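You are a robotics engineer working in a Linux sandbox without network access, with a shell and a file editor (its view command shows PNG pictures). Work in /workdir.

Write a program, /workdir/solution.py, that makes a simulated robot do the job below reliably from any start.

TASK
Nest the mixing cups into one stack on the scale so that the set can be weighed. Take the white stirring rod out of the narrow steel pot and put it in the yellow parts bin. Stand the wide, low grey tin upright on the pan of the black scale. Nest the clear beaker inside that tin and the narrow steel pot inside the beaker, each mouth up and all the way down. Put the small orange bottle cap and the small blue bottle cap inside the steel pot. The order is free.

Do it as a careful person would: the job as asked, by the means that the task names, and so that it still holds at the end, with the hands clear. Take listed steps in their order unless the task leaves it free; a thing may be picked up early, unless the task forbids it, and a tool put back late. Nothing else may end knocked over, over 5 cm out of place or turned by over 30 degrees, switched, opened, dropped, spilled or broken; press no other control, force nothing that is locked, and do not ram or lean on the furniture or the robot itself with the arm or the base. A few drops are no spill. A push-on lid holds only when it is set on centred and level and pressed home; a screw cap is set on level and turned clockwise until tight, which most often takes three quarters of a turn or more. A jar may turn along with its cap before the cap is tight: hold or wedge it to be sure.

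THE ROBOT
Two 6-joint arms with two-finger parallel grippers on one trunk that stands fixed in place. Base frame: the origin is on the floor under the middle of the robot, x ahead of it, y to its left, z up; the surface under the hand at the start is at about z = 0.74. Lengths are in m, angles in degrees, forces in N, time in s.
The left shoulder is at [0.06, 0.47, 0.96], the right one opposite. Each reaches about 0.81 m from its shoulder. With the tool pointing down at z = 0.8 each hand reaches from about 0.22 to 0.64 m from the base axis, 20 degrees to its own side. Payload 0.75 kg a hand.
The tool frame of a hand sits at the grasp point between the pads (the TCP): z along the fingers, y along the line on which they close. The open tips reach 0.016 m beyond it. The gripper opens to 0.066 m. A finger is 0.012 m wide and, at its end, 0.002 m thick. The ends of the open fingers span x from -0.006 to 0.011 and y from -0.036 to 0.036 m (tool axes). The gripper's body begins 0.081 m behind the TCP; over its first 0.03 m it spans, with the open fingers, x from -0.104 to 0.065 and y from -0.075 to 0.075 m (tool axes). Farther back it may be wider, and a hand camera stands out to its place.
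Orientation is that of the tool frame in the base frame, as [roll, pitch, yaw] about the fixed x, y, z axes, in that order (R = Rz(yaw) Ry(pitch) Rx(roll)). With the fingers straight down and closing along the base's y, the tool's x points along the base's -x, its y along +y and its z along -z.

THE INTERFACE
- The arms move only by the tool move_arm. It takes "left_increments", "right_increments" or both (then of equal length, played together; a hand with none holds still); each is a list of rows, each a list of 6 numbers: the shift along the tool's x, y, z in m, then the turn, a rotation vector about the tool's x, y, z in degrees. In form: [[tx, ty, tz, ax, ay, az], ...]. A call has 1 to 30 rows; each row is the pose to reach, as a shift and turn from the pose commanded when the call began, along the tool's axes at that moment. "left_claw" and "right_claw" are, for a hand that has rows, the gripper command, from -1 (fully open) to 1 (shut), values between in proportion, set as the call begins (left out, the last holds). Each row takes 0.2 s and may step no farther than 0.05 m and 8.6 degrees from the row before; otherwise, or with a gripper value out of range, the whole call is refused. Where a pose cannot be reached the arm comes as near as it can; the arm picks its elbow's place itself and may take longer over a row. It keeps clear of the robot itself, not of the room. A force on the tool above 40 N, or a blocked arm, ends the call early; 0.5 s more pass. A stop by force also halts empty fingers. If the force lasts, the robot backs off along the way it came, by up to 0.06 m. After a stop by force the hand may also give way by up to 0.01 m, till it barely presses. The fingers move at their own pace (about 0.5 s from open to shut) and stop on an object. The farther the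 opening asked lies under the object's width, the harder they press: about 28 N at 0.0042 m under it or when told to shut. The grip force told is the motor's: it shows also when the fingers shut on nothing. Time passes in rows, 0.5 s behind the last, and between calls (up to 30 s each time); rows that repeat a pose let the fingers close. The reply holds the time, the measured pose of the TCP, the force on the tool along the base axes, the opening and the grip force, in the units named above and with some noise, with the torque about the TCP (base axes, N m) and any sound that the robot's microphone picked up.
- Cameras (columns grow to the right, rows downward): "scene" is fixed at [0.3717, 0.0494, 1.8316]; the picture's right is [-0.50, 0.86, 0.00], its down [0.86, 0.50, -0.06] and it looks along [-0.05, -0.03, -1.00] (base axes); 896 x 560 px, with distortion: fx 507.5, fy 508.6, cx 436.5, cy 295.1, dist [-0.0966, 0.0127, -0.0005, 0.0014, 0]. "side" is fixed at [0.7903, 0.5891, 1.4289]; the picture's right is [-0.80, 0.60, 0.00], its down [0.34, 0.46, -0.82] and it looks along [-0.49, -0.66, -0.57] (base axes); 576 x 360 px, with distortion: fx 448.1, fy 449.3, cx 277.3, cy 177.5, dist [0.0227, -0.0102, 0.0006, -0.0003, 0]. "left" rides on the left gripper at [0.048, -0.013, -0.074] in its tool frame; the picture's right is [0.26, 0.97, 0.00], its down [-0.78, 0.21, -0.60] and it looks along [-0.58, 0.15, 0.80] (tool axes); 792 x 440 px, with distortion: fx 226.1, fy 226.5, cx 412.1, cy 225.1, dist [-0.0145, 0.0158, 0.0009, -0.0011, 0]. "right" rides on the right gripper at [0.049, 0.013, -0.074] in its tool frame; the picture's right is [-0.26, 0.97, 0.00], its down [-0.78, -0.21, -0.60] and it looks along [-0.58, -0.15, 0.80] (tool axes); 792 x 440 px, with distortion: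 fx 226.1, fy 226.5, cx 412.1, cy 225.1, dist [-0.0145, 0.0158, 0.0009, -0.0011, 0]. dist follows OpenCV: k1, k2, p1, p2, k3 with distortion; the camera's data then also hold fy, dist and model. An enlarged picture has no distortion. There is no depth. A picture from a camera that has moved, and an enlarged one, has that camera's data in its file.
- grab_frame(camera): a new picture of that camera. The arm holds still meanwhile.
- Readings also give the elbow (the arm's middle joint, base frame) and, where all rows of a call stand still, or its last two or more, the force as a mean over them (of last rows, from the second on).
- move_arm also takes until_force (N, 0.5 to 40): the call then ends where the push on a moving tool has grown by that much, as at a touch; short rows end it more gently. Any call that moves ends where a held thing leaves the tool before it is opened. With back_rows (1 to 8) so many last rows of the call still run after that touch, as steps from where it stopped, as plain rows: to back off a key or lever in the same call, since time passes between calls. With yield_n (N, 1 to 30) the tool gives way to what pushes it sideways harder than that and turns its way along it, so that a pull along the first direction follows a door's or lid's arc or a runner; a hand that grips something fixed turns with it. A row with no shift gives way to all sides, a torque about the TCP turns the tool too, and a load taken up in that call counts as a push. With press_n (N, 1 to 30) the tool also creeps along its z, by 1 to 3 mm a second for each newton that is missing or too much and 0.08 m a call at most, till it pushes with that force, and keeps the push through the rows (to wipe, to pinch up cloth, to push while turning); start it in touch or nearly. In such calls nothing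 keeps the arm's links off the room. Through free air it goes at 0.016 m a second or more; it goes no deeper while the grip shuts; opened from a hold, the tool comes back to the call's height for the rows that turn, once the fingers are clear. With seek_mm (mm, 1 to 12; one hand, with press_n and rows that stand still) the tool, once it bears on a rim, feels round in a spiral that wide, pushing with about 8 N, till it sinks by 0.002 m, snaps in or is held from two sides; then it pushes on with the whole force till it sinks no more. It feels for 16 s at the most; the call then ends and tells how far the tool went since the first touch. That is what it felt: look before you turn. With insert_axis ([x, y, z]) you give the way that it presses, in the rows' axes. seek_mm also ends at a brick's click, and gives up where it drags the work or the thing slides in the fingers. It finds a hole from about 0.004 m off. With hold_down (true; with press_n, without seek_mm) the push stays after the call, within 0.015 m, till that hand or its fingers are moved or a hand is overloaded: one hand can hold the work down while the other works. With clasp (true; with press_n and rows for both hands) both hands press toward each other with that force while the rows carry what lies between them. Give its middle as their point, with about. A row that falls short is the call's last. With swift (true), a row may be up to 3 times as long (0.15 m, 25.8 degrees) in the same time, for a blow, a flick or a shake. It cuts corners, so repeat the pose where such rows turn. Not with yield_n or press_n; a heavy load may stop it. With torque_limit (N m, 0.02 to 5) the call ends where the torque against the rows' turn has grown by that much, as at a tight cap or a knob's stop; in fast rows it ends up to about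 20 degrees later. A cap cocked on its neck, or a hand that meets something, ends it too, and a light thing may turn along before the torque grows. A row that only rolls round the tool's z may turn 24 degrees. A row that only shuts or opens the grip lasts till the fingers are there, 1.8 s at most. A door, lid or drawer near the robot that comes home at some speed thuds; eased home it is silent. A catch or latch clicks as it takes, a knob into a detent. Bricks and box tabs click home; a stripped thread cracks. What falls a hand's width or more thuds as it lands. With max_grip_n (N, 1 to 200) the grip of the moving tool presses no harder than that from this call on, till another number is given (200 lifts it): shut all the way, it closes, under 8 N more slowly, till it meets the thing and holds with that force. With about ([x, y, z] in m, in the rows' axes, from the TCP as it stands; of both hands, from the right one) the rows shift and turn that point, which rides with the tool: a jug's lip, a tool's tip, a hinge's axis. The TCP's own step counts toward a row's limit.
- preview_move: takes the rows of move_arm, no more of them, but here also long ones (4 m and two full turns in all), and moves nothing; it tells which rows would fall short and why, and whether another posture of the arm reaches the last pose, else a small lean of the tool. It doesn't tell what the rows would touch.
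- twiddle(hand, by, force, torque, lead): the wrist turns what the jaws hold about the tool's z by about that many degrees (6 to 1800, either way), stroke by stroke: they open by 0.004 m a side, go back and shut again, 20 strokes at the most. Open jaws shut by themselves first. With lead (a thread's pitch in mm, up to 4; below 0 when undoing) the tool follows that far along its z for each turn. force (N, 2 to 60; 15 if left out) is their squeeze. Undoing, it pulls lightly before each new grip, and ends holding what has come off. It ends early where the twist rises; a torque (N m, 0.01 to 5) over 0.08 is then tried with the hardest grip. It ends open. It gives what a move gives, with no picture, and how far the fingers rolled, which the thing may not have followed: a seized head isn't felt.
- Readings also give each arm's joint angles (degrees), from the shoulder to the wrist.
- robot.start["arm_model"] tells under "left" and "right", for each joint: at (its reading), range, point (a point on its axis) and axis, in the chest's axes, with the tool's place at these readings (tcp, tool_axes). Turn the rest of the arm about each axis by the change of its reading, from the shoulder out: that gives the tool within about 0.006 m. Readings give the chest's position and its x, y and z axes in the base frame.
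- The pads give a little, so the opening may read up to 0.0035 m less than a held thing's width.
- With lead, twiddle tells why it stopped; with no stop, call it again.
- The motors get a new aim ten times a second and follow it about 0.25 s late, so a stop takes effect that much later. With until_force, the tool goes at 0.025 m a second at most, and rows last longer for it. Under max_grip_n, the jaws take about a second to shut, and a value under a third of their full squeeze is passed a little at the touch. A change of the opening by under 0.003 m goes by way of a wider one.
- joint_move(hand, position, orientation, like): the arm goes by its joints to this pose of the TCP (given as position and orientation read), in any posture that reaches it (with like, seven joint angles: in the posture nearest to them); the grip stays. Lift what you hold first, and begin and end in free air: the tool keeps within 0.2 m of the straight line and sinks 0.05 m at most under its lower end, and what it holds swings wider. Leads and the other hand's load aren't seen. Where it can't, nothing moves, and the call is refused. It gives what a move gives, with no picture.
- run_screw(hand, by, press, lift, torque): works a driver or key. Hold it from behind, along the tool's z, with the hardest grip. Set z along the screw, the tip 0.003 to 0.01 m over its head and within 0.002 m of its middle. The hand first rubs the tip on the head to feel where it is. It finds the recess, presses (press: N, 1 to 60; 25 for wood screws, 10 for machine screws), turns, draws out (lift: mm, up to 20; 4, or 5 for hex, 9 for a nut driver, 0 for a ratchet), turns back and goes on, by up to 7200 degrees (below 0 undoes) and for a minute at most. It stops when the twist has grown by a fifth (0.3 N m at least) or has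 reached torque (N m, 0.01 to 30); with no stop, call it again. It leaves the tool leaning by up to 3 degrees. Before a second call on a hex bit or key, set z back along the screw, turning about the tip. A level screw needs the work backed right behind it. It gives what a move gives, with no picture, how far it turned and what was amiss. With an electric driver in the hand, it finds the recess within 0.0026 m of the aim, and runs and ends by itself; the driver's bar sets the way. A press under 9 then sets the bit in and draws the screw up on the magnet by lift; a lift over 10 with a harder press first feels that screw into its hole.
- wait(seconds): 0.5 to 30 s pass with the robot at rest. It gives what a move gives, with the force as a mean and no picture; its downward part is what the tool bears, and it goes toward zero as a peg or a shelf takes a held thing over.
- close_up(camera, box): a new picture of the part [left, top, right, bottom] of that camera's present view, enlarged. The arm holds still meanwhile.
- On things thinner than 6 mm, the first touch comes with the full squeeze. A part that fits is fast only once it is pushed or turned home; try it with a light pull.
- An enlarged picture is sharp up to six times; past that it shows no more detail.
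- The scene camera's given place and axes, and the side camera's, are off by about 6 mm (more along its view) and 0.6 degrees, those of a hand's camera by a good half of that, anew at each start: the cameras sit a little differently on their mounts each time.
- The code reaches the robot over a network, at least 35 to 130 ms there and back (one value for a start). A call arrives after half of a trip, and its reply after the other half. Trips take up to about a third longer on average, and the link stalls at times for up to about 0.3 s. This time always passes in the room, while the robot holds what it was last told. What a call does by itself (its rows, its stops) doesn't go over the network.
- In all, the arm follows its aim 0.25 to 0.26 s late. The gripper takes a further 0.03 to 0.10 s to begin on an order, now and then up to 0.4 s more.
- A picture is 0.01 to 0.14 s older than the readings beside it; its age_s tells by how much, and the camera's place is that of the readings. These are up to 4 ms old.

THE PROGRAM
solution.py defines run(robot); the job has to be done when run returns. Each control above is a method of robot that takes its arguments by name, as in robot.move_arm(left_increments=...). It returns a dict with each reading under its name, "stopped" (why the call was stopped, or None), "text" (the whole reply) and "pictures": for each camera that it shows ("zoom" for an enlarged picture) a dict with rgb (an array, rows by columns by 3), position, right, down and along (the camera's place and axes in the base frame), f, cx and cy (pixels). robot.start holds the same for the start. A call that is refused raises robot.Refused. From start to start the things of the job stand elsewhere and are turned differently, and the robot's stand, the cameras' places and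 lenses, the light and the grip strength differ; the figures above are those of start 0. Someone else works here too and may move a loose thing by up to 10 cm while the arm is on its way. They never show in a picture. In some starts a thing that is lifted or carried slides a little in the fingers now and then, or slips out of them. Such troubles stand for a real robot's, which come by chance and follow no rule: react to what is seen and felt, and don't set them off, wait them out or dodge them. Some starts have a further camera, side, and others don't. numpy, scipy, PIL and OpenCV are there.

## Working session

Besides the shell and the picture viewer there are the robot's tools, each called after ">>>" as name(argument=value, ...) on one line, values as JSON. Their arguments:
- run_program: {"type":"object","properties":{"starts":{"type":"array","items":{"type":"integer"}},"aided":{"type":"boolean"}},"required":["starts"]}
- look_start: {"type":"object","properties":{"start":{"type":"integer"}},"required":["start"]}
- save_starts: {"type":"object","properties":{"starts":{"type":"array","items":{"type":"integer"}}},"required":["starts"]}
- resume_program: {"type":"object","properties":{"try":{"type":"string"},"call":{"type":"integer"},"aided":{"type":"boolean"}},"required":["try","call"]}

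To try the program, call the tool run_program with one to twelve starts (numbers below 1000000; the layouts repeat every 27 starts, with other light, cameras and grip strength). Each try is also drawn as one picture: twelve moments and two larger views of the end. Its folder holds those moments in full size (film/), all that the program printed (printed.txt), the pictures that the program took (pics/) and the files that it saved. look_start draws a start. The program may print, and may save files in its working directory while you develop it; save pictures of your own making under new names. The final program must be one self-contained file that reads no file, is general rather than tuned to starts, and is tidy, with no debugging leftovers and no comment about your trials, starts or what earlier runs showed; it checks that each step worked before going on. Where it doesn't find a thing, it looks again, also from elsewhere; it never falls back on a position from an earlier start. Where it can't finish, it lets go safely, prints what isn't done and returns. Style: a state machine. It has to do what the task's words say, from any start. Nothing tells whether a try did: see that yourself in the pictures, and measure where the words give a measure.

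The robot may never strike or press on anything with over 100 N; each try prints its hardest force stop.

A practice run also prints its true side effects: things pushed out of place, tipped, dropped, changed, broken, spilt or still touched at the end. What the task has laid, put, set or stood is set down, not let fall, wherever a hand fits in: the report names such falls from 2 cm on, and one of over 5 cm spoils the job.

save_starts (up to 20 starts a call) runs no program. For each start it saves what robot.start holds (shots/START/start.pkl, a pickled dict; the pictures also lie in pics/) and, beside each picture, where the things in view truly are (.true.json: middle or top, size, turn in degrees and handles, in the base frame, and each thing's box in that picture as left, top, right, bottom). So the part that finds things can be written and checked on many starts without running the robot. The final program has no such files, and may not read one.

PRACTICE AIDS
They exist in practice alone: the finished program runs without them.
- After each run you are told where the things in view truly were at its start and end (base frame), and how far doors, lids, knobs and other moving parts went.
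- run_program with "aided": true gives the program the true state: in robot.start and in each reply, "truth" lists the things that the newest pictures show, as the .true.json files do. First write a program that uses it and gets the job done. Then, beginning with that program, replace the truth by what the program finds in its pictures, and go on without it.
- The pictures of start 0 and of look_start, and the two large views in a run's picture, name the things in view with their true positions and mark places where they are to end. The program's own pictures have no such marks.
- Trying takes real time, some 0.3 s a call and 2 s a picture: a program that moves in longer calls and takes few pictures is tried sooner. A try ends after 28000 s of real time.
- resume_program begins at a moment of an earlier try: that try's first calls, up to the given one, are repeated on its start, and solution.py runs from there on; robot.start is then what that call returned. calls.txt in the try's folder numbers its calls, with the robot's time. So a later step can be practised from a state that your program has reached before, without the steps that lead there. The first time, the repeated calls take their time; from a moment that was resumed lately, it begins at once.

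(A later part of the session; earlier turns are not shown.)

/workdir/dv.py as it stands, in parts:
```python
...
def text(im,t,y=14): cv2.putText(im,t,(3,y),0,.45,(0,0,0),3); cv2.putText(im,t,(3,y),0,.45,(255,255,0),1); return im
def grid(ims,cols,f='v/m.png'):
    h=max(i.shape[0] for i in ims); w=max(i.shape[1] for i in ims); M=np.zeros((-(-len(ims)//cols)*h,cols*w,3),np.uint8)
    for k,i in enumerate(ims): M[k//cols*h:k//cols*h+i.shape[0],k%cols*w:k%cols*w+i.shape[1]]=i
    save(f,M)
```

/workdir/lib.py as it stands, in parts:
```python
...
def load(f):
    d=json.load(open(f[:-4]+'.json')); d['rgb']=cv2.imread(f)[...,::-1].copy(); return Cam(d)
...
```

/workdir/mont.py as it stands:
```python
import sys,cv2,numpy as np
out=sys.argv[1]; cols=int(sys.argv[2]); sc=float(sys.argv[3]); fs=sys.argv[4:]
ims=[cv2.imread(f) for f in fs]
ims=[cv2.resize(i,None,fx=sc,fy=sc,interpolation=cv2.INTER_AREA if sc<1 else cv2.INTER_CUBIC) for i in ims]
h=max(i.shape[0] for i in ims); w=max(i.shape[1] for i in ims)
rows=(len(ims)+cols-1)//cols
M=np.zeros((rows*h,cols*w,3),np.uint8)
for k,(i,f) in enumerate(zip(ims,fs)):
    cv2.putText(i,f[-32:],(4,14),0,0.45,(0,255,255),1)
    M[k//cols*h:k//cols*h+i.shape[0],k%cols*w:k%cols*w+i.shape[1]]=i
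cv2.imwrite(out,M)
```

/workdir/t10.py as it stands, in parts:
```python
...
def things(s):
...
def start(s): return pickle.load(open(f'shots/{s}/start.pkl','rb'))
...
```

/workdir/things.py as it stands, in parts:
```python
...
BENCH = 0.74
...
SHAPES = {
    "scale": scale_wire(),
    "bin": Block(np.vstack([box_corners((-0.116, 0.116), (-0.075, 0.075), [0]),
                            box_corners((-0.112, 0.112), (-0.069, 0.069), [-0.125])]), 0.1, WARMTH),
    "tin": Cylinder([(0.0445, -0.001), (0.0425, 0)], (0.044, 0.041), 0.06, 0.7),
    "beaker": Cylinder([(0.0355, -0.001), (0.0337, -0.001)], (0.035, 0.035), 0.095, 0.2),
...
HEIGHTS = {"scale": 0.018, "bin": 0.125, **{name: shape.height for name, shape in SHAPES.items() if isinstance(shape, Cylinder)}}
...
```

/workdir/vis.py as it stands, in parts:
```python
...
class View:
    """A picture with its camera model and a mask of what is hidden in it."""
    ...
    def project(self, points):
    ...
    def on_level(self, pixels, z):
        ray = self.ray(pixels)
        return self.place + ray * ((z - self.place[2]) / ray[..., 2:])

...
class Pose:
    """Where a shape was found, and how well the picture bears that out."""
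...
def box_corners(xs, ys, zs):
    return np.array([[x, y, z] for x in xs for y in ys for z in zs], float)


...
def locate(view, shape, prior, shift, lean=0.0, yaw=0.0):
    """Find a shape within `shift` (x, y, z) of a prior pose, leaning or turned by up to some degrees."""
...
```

```bash
cd /workdir; cat > t13.py <<'E'
from t10 import *
np.set_printoptions(suppress=True,precision=2,linewidth=220)
for s in range(27):
    th=things(s); f=lambda n:'%5.2f %5.2f'%tuple((th[n].get('centre') or th[n]['top'])[:2]) if n in th else '   -     - '
    print('%2d'%s,'pan',f('bench scale pan'),'| tin',f('scrap tin'),'| bk',f('lab beaker'),'%4.0f'%th['lab beaker']['yaw'],'| pot',f('stirrer pot'),'| bin',f('repair kit bin'),'%4.0f'%th['repair kit bin']['yaw'],'| rod %4.0f'%th['stirring rod']['yaw'], 'side' in start(s)['pictures'])
E
python t13.py
```

```text
 0 pan  0.49 -0.07 | tin  0.33 -0.24 | bk  0.52 -0.26   -4 | pot  0.32  0.12 | bin  0.46  0.24   -1 | rod  -90 True
 1 pan  0.52  0.02 | tin  0.32 -0.25 | bk  0.44 -0.22  -70 | pot  0.35  0.21 | bin  0.54  0.27    0 | rod  -90 True
 2 pan  0.52 -0.03 | tin  0.46 -0.30 | bk  0.54 -0.18   -4 | pot  0.35  0.16 | bin  0.50  0.23  -17 | rod  -90 True
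 3 pan  0.57 -0.02 | tin  0.42 -0.23 | bk  0.56 -0.30  122 | pot  0.40  0.17 | bin  0.58  0.28 -175 | rod  -90 True
 4 pan  0.52  0.01 | tin  0.32 -0.20 | bk  0.42 -0.26   11 | pot  0.35  0.20 | bin  0.49  0.24 -175 | rod  -90 True
 5 pan  0.47  0.04 | tin  0.26 -0.15 | bk  0.40 -0.27  118 | pot  0.30  0.23 | bin  0.46  0.29  -21 | rod  -90 True
 6 pan  0.52 -0.04 | tin  0.33 -0.20 | bk  0.49 -0.35  148 | pot  0.35  0.15 | bin  0.54  0.21    0 | rod  -90 True
 7 pan  0.52  0.02 | tin  0.39 -0.19 | bk  0.53 -0.15   56 | pot  0.35  0.21 | bin  0.50  0.26   -7 | rod  -90 True
 8 pan  0.57 -0.08 | tin  0.41 -0.26 | bk  0.57 -0.31  118 | pot  0.40  0.11 | bin  0.53  0.27  -97 | rod  -90 True
 9 pan  0.52 -0.02 | tin  0.38 -0.31 | bk  0.42 -0.18   50 | pot  0.35  0.17 | bin  0.49  0.21   -4 | rod  -90 True
10 pan  0.50 -0.02 | tin  0.41 -0.30 | bk  0.51 -0.17 -167 | pot  0.34  0.17 | bin  0.52  0.22   -4 | rod  -90 True
11 pan  0.48 -0.12 | tin  0.35 -0.33 | bk  0.47 -0.41    4 | pot  0.32  0.07 | bin  0.47  0.19   10 | rod  -90 True
12 pan  0.53 -0.07 | tin  0.37 -0.29 | bk  0.52 -0.24   83 | pot  0.37  0.12 | bin  0.52  0.20 -163 | rod  -90 True
13 pan  0.52 -0.04 | tin  0.33 -0.34 | bk  0.54 -0.24 -154 | pot  0.35  0.15 | bin  0.54  0.21    0 | rod  -90 True
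14 pan  0.52  0.02 | tin  0.32 -0.23 | bk  0.46 -0.23   57 | pot  0.35  0.21 | bin  0.48  0.24  176 | rod  -90 True
15 pan  0.47 -0.07 | tin  0.40 -0.23 | bk  0.52 -0.37  174 | pot  0.30  0.12 | bin  0.45  0.26   85 | rod  -90 True
16 pan  0.52  0.05 | tin  0.33 -0.26 | bk  0.49 -0.17  -95 | pot  0.35  0.24 | bin  0.47  0.28   -2 | rod  -90 True
17 pan  0.52 -0.07 | tin  0.40 -0.29 | bk  0.52 -0.23   34 | pot  0.36  0.12 | bin  0.48  0.27 -104 | rod  -90 True
18 pan  0.47 -0.10 | tin  0.33 -0.34 | bk  0.47 -0.38  -72 | pot  0.30  0.09 | bin  0.49  0.15    0 | rod  -90 True
19 pan  0.47  0.02 | tin  0.41 -0.28 | bk  0.49 -0.13  108 | pot  0.30  0.21 | bin  0.45  0.28    5 | rod  -90 True
20 pan  0.47  0.01 | tin  0.27 -0.25 | bk  0.44 -0.27  140 | pot  0.30  0.20 | bin  0.46  0.27 -170 | rod  -90 True
21 pan  0.52  0.01 | tin  0.35 -0.15 | bk  0.52 -0.16   74 | pot  0.35  0.20 | bin  0.54  0.26    0 | rod  -90 True
22 pan  0.51 -0.07 | tin  0.38 -0.29 | bk  0.52 -0.31 -139 | pot  0.34  0.12 | bin  0.52  0.22    3 | rod  -90 True
23 pan  0.51 -0.02 | tin  0.29 -0.29 | bk  0.47 -0.30  106 | pot  0.34  0.17 | bin  0.53  0.23    0 | rod  -90 True
24 pan  0.57 -0.04 | tin  0.39 -0.23 | bk  0.55 -0.28   58 | pot  0.40  0.15 | bin  0.54  0.22  175 | rod  -90 True
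25 pan  0.47 -0.07 | tin  0.31 -0.34 | bk  0.44 -0.27   36 | pot  0.30  0.12 | bin  0.43  0.20    0 | rod  -90 True
26 pan  0.57 -0.03 | tin  0.43 -0.32 | bk  0.43 -0.18 -155 | pot  0.40  0.16 | bin  0.56  0.21  -14 | rod  -90 True
```

```bash
cd /workdir; cat > t14.py <<'E'
from t10 import *
from things import *
from dv import draw
import glob
ims=[]; full=[]
for d in sorted(glob.glob('runs/013_*')):
    out=pickle.load(open(d+'/out.pkl','rb')); full.append(cv2.resize(out[0][2]['rgb'],None,fx=.6,fy=.6,interpolation=cv2.INTER_AREA))
    s=int(d.split('start')[1]); th=things(s)
    for n,c,pic,_ in out[1:]:
        v=View(pic); res={}
        for k in('pot','beaker','tin'):
            p=Pose(v.on_level(v.project(c),BENCH+HEIGHTS[k])); res[k]=locate(v,SHAPES[k],p,[.012,.012,.015])
        tr=[k for k,m in(('pot','stirrer pot'),('beaker','lab beaker'),('tin','scrap tin')) if np.linalg.norm(np.array(th[m]['centre'][:2])-c[:2])<.04]
        im=cv2.resize(pic['rgb'],(200,200),interpolation=cv2.INTER_AREA).copy()
        text(im,'%d %s %s'%(s,n,tr)); text(im,' '.join('%s%.2f'%(k[0],p.score) for k,p in res.items()),30); ims.append(im)
        print(s,n,tr,pic['rgb'].shape,' '.join('%s %.2f z%3.0f'%(k,p.score,1000*(p.centre[2]-BENCH-HEIGHTS[k])) for k,p in res.items()))
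grid(ims,8); grid(full,3,'v/f.png')
E
python t14.py
```

```text
11 pot ['pot'] (563, 896, 3) pot 0.78 z 17 beaker 0.34 z -8 tin 0.38 z -2
11 pot [] (563, 896, 3) pot 0.29 z  2 beaker 0.24 z -5 tin 0.38 z  9
11 pot ['tin'] (563, 896, 3) pot 0.33 z  8 beaker 0.37 z  5 tin 0.86 z  2
11 pot ['beaker'] (563, 896, 3) pot 0.44 z  7 beaker 0.82 z  0 tin 0.42 z  5
11 tin ['tin'] (563, 896, 3) pot 0.34 z -2 beaker 0.41 z  1 tin 0.88 z  1
11 tin [] (563, 896, 3) pot 0.20 z -2 beaker 0.20 z -1 tin 0.35 z -4
13 pot ['tin'] (563, 896, 3) pot 0.40 z-14 beaker 0.48 z  6 tin 0.89 z  4
13 pot ['beaker'] (563, 896, 3) pot 0.44 z 13 beaker 0.88 z-12 tin 0.39 z-22
13 pot ['pot'] (563, 896, 3) pot 0.82 z  7 beaker 0.36 z-16 tin 0.48 z -7
13 tin [] (563, 896, 3) pot 0.25 z -8 beaker 0.26 z 12 tin 0.48 z 18
13 beaker [] (563, 896, 3) pot 0.41 z  3 beaker 0.47 z 15 tin 0.58 z -1
13 beaker ['pot'] (563, 896, 3) pot 0.81 z  7 beaker 0.39 z  4 tin 0.48 z -4
20 pot ['tin'] (563, 896, 3) pot 0.32 z  8 beaker 0.66 z 11 tin 0.68 z-12
20 pot ['beaker'] (563, 896, 3) pot 0.43 z  9 beaker 0.91 z  1 tin 0.33 z  2
20 pot ['pot'] (563, 896, 3) pot 0.63 z -7 beaker 0.50 z -7 tin 0.36 z-13
20 pot ['beaker'] (563, 896, 3) pot 0.39 z 19 beaker 0.69 z -4 tin 0.35 z 13
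20 tin [] (563, 896, 3) pot 0.32 z-13 beaker 0.51 z  5 tin 0.41 z -4
20 tin [] (563, 896, 3) pot 0.25 z 11 beaker 0.36 z -3 tin 0.36 z -5
20 beaker [] (563, 896, 3) pot 0.31 z  3 beaker 0.29 z-10 tin 0.37 z -6
25 pot ['beaker'] (563, 896, 3) pot 0.37 z 19 beaker 0.91 z -5 tin 0.39 z-10
25 pot ['tin'] (563, 896, 3) pot 0.29 z  4 beaker 0.57 z  9 tin 0.86 z 16
25 pot ['pot'] (563, 896, 3) pot 0.76 z 13 beaker 0.46 z  1 tin 0.40 z-17
25 pot [] (563, 896, 3) pot 0.25 z  3 beaker 0.32 z -9 tin 0.24 z  5
25 tin [] (563, 896, 3) pot 0.28 z  3 beaker 0.37 z 18 tin 0.43 z 11
25 tin [] (563, 896, 3) pot 0.27 z -1 beaker 0.37 z-11 tin 0.31 z -5
25 beaker [] (563, 896, 3) pot 0.29 z -2 beaker 0.28 z -4 tin 0.38 z -2
31 pot ['tin'] (563, 896, 3) pot 0.35 z -9 beaker 0.43 z  1 tin 0.82 z  8
31 pot ['pot'] (563, 896, 3) pot 0.75 z 18 beaker 0.39 z-37 tin 0.39 z-10
31 pot ['beaker'] (563, 896, 3) pot 0.41 z  9 beaker 0.90 z  7 tin 0.36 z -8
31 pot [] (563, 896, 3) pot 0.30 z -2 beaker 0.42 z-11 tin 0.39 z -3
31 tin ['tin'] (563, 896, 3) pot 0.33 z-12 beaker 0.54 z  2 tin 0.82 z  8
31 tin [] (563, 896, 3) pot 0.21 z -2 beaker 0.32 z  6 tin 0.27 z-12
31 beaker ['tin'] (563, 896, 3) pot 0.31 z 11 beaker 0.40 z 17 tin 0.42 z  5
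9 pot ['tin'] (563, 896, 3) pot 0.39 z 16 beaker 0.49 z-10 tin 0.85 z-10
9 pot ['beaker'] (563, 896, 3) pot 0.47 z  5 beaker 0.82 z-13 tin 0.35 z-12
9 pot ['pot'] (563, 896, 3) pot 0.75 z 12 beaker 0.28 z -7 tin 0.37 z-14
9 pot [] (563, 896, 3) pot 0.24 z-11 beaker 0.23 z -1 tin 0.25 z  8
9 tin [] (563, 896, 3) pot 0.27 z  4 beaker 0.31 z-11 tin 0.41 z -3
9 beaker [] (563, 896, 3) pot 0.26 z -2 beaker 0.27 z -0 tin 0.26 z -0
```

View /workdir/v/m.png

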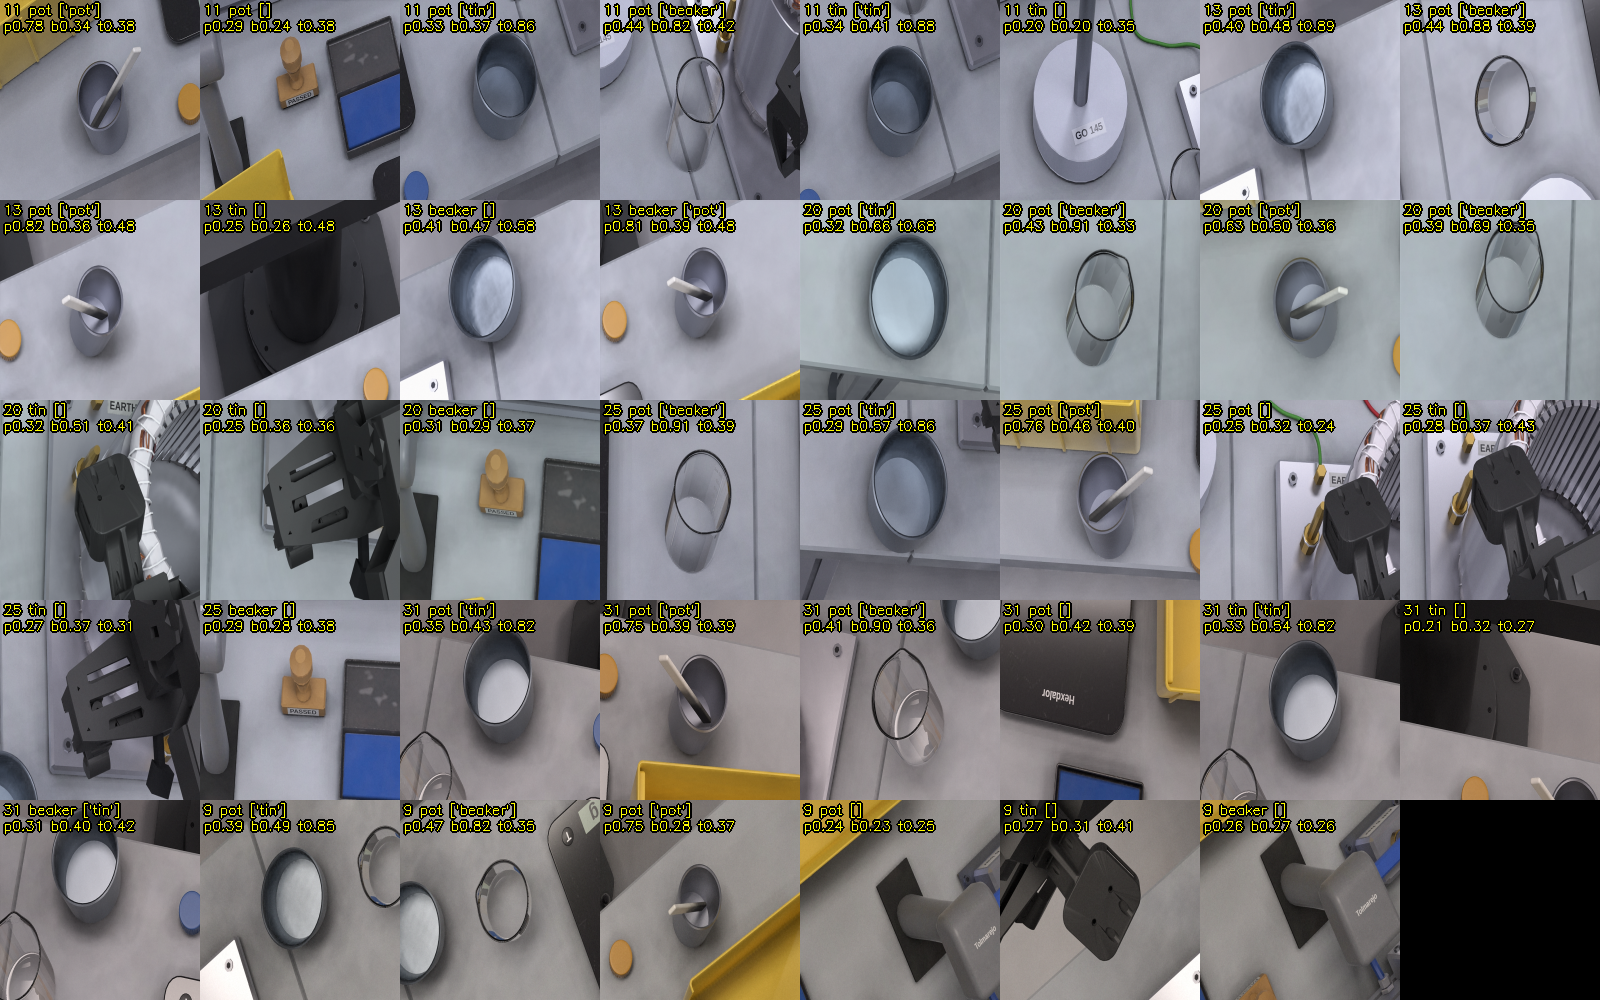

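View /workdir/v/f.png

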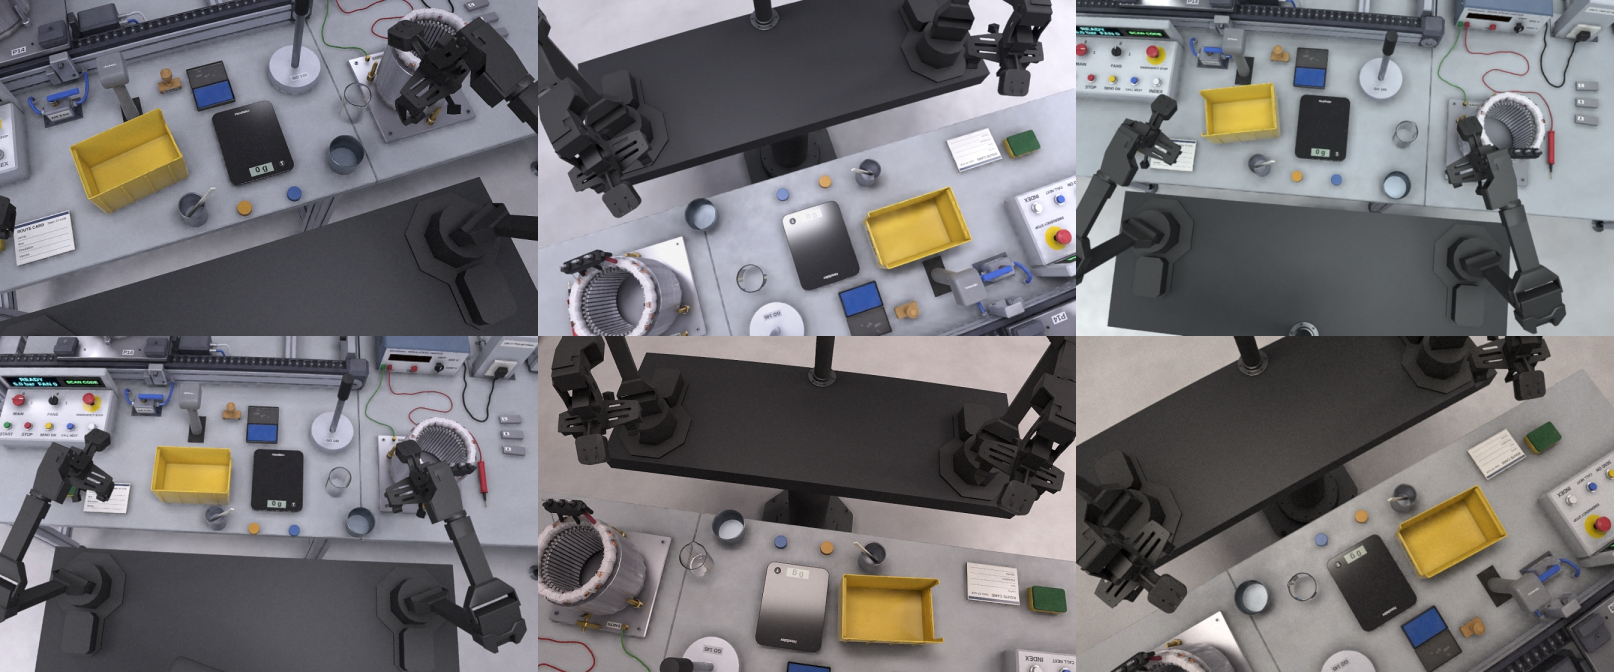

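```bash
cd /workdir; ls runs/011_start5 runs/011_start0 | tr '\n' ' '; grep -n "tilt" runs/011_start*/printed.txt | head -12; python mont.py v/m.png 3 0.62 $(ls runs/011_start5/d*_{dest,above}.png | head -3) $(ls runs/011_start0/d*_{dest,above}.png | head -3)
```

```text
runs/011_start0: calls.txt d01_rodfar.pkl d01_rodfar.png d02_far.pkl d02_far.png d03_near.pkl d03_near.png d04_lifted.pkl d04_lifted.png d05_over.pkl d05_over.png d06_far.pkl d06_far.png d07_near.pkl d07_near.png d08_lifted.pkl d08_lifted.png d09_over.pkl d09_over.png d10_far.pkl d10_far.png d11_near.pkl d11_near.png d12_far.pkl d12_far.png d13_near.pkl d13_near.png d14_lifted.pkl d14_lifted.png d15_over.pkl d15_over.png d16_dest.pkl d16_dest.png d17_above.pkl d17_above.png d18_dest.pkl d18_dest.png d19_above.pkl d19_above.png d20_dest.pkl d20_dest.png d21_cap.pkl d21_cap.png d22_cap.pkl d22_cap.png d23_capdest.pkl d23_capdest.png d24_cap.pkl d24_cap.png d25_cap.pkl d25_cap.png d26_capdest.pkl d26_capdest.png film film.png pics printed.txt solution.py  runs/011_start5: calls.txt d01_rodfar.pkl d01_rodfar.png d02_far.pkl d02_far.png d03_near.pkl d03_near.png d04_lifted.pkl d04_lifted.png d05_over.pkl d05_over.png d06_far.pkl d06_far.png d07_near.pkl d07_near.png d08_lifted.pkl d08_lifted.png d09_over.pkl d09_over.png d10_far.pkl d10_far.png d11_near.pkl d11_near.png d12_lifted.pkl d12_lifted.png d13_over.pkl d13_over.png d14_dest.pkl d14_dest.png d15_above.pkl d15_above.png d16_dest.pkl d16_dest.png d17_above.pkl d17_above.png d18_dest.pkl d18_dest.png d19_cap.pkl d19_cap.png d20_cap.pkl d20_cap.png d21_capdest.pkl d21_capdest.png film film.png pics printed.txt solution.py runs/011_start0/printed.txt:16:scrap tin right tilt 14
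runs/011_start0/printed.txt:30:lab beaker right tilt 14
runs/011_start0/printed.txt:44:stirrer pot right tilt 20
runs/011_start16/printed.txt:16:scrap tin right tilt 30
runs/011_start16/printed.txt:30:lab beaker right tilt 34
runs/011_start16/printed.txt:44:stirrer pot left tilt 16
runs/011_start5/printed.txt:16:scrap tin right tilt 20
runs/011_start5/printed.txt:34:lab beaker right tilt 24
runs/011_start5/printed.txt:48:stirrer pot left tilt 14
runs/011_start5/printed.txt:84:    h.follow([(np.r_[h.tip[:2],p[2]],h.goal[1]),(p,h.posture(p,tilt))]); see(h,BEAKER,top_of(tt,'lab beaker'),.012,4,'capdest'); mv(h,p,within=.0015)
```

View /workdir/v/m.png

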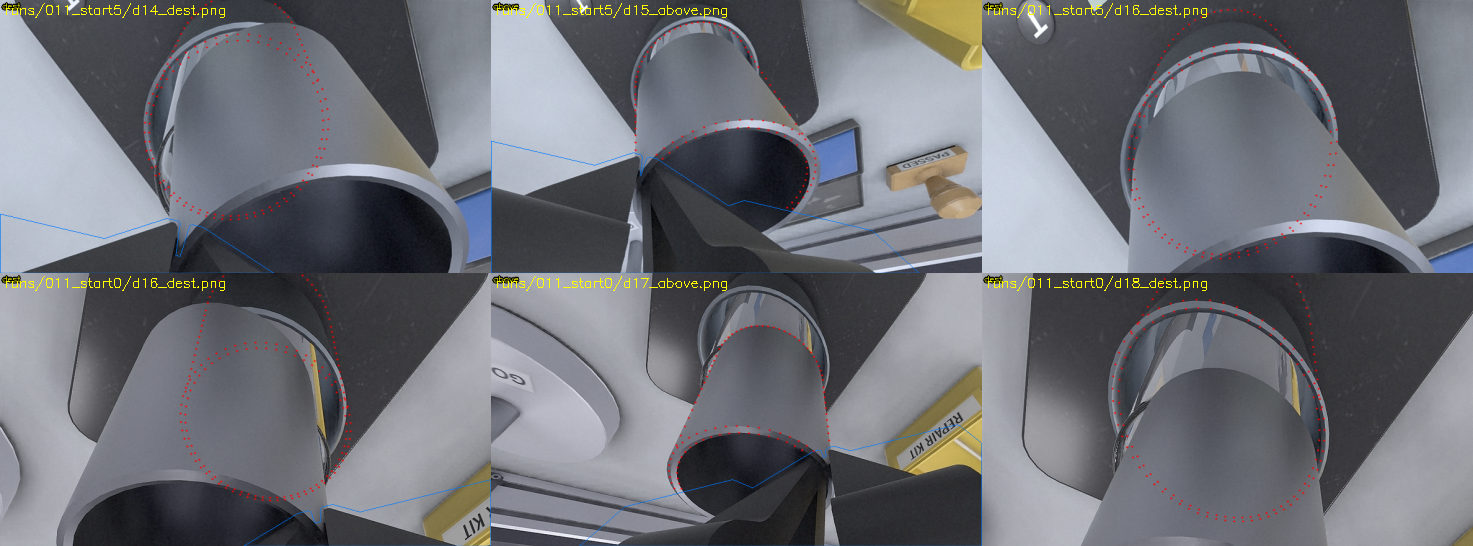

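```bash
cd /workdir; cat > t15.py <<'E'
from t10 import *
from kin import *
ims=[]
for s in (0,1,2,4,5,7):
    st=start(s)
    if 'side' not in st['pictures']: continue
    v=View(st['pictures']['side']); im=cv2.resize((255*(v.rgb/255.)**.5).astype(np.uint8),None,fx=3,fy=3,interpolation=cv2.INTER_CUBIC)
    for hn in('left','right'):
        A=Rotation.from_euler('xyz',st[hn+'_orientation'],degrees=True).as_matrix(); p=np.array(st[hn+'_position'])
        for b,col in((box_corners((-.104,.065),(-.075,.075),(-.081,)),(255,0,0)),(box_corners((.025,.068),(-.04,.04),(-.062,)),(0,255,0))):
            u=(v.project(p+b@A.T)*3+1).astype(np.int32); cv2.polylines(im,[u[[0,1,3,2]]],True,col,1)
        c=(v.project(p-.07*A[:,2])*3).astype(int)
        M=np.float32([[1,0,200-c[0]],[0,1,170-c[1]]]); ims.append(text(cv2.warpAffine(im,M,(400,340)),'%d %s'%(s,hn)))
grid(ims[:8],4)
E
python t15.py
```

```text
(no output)
```

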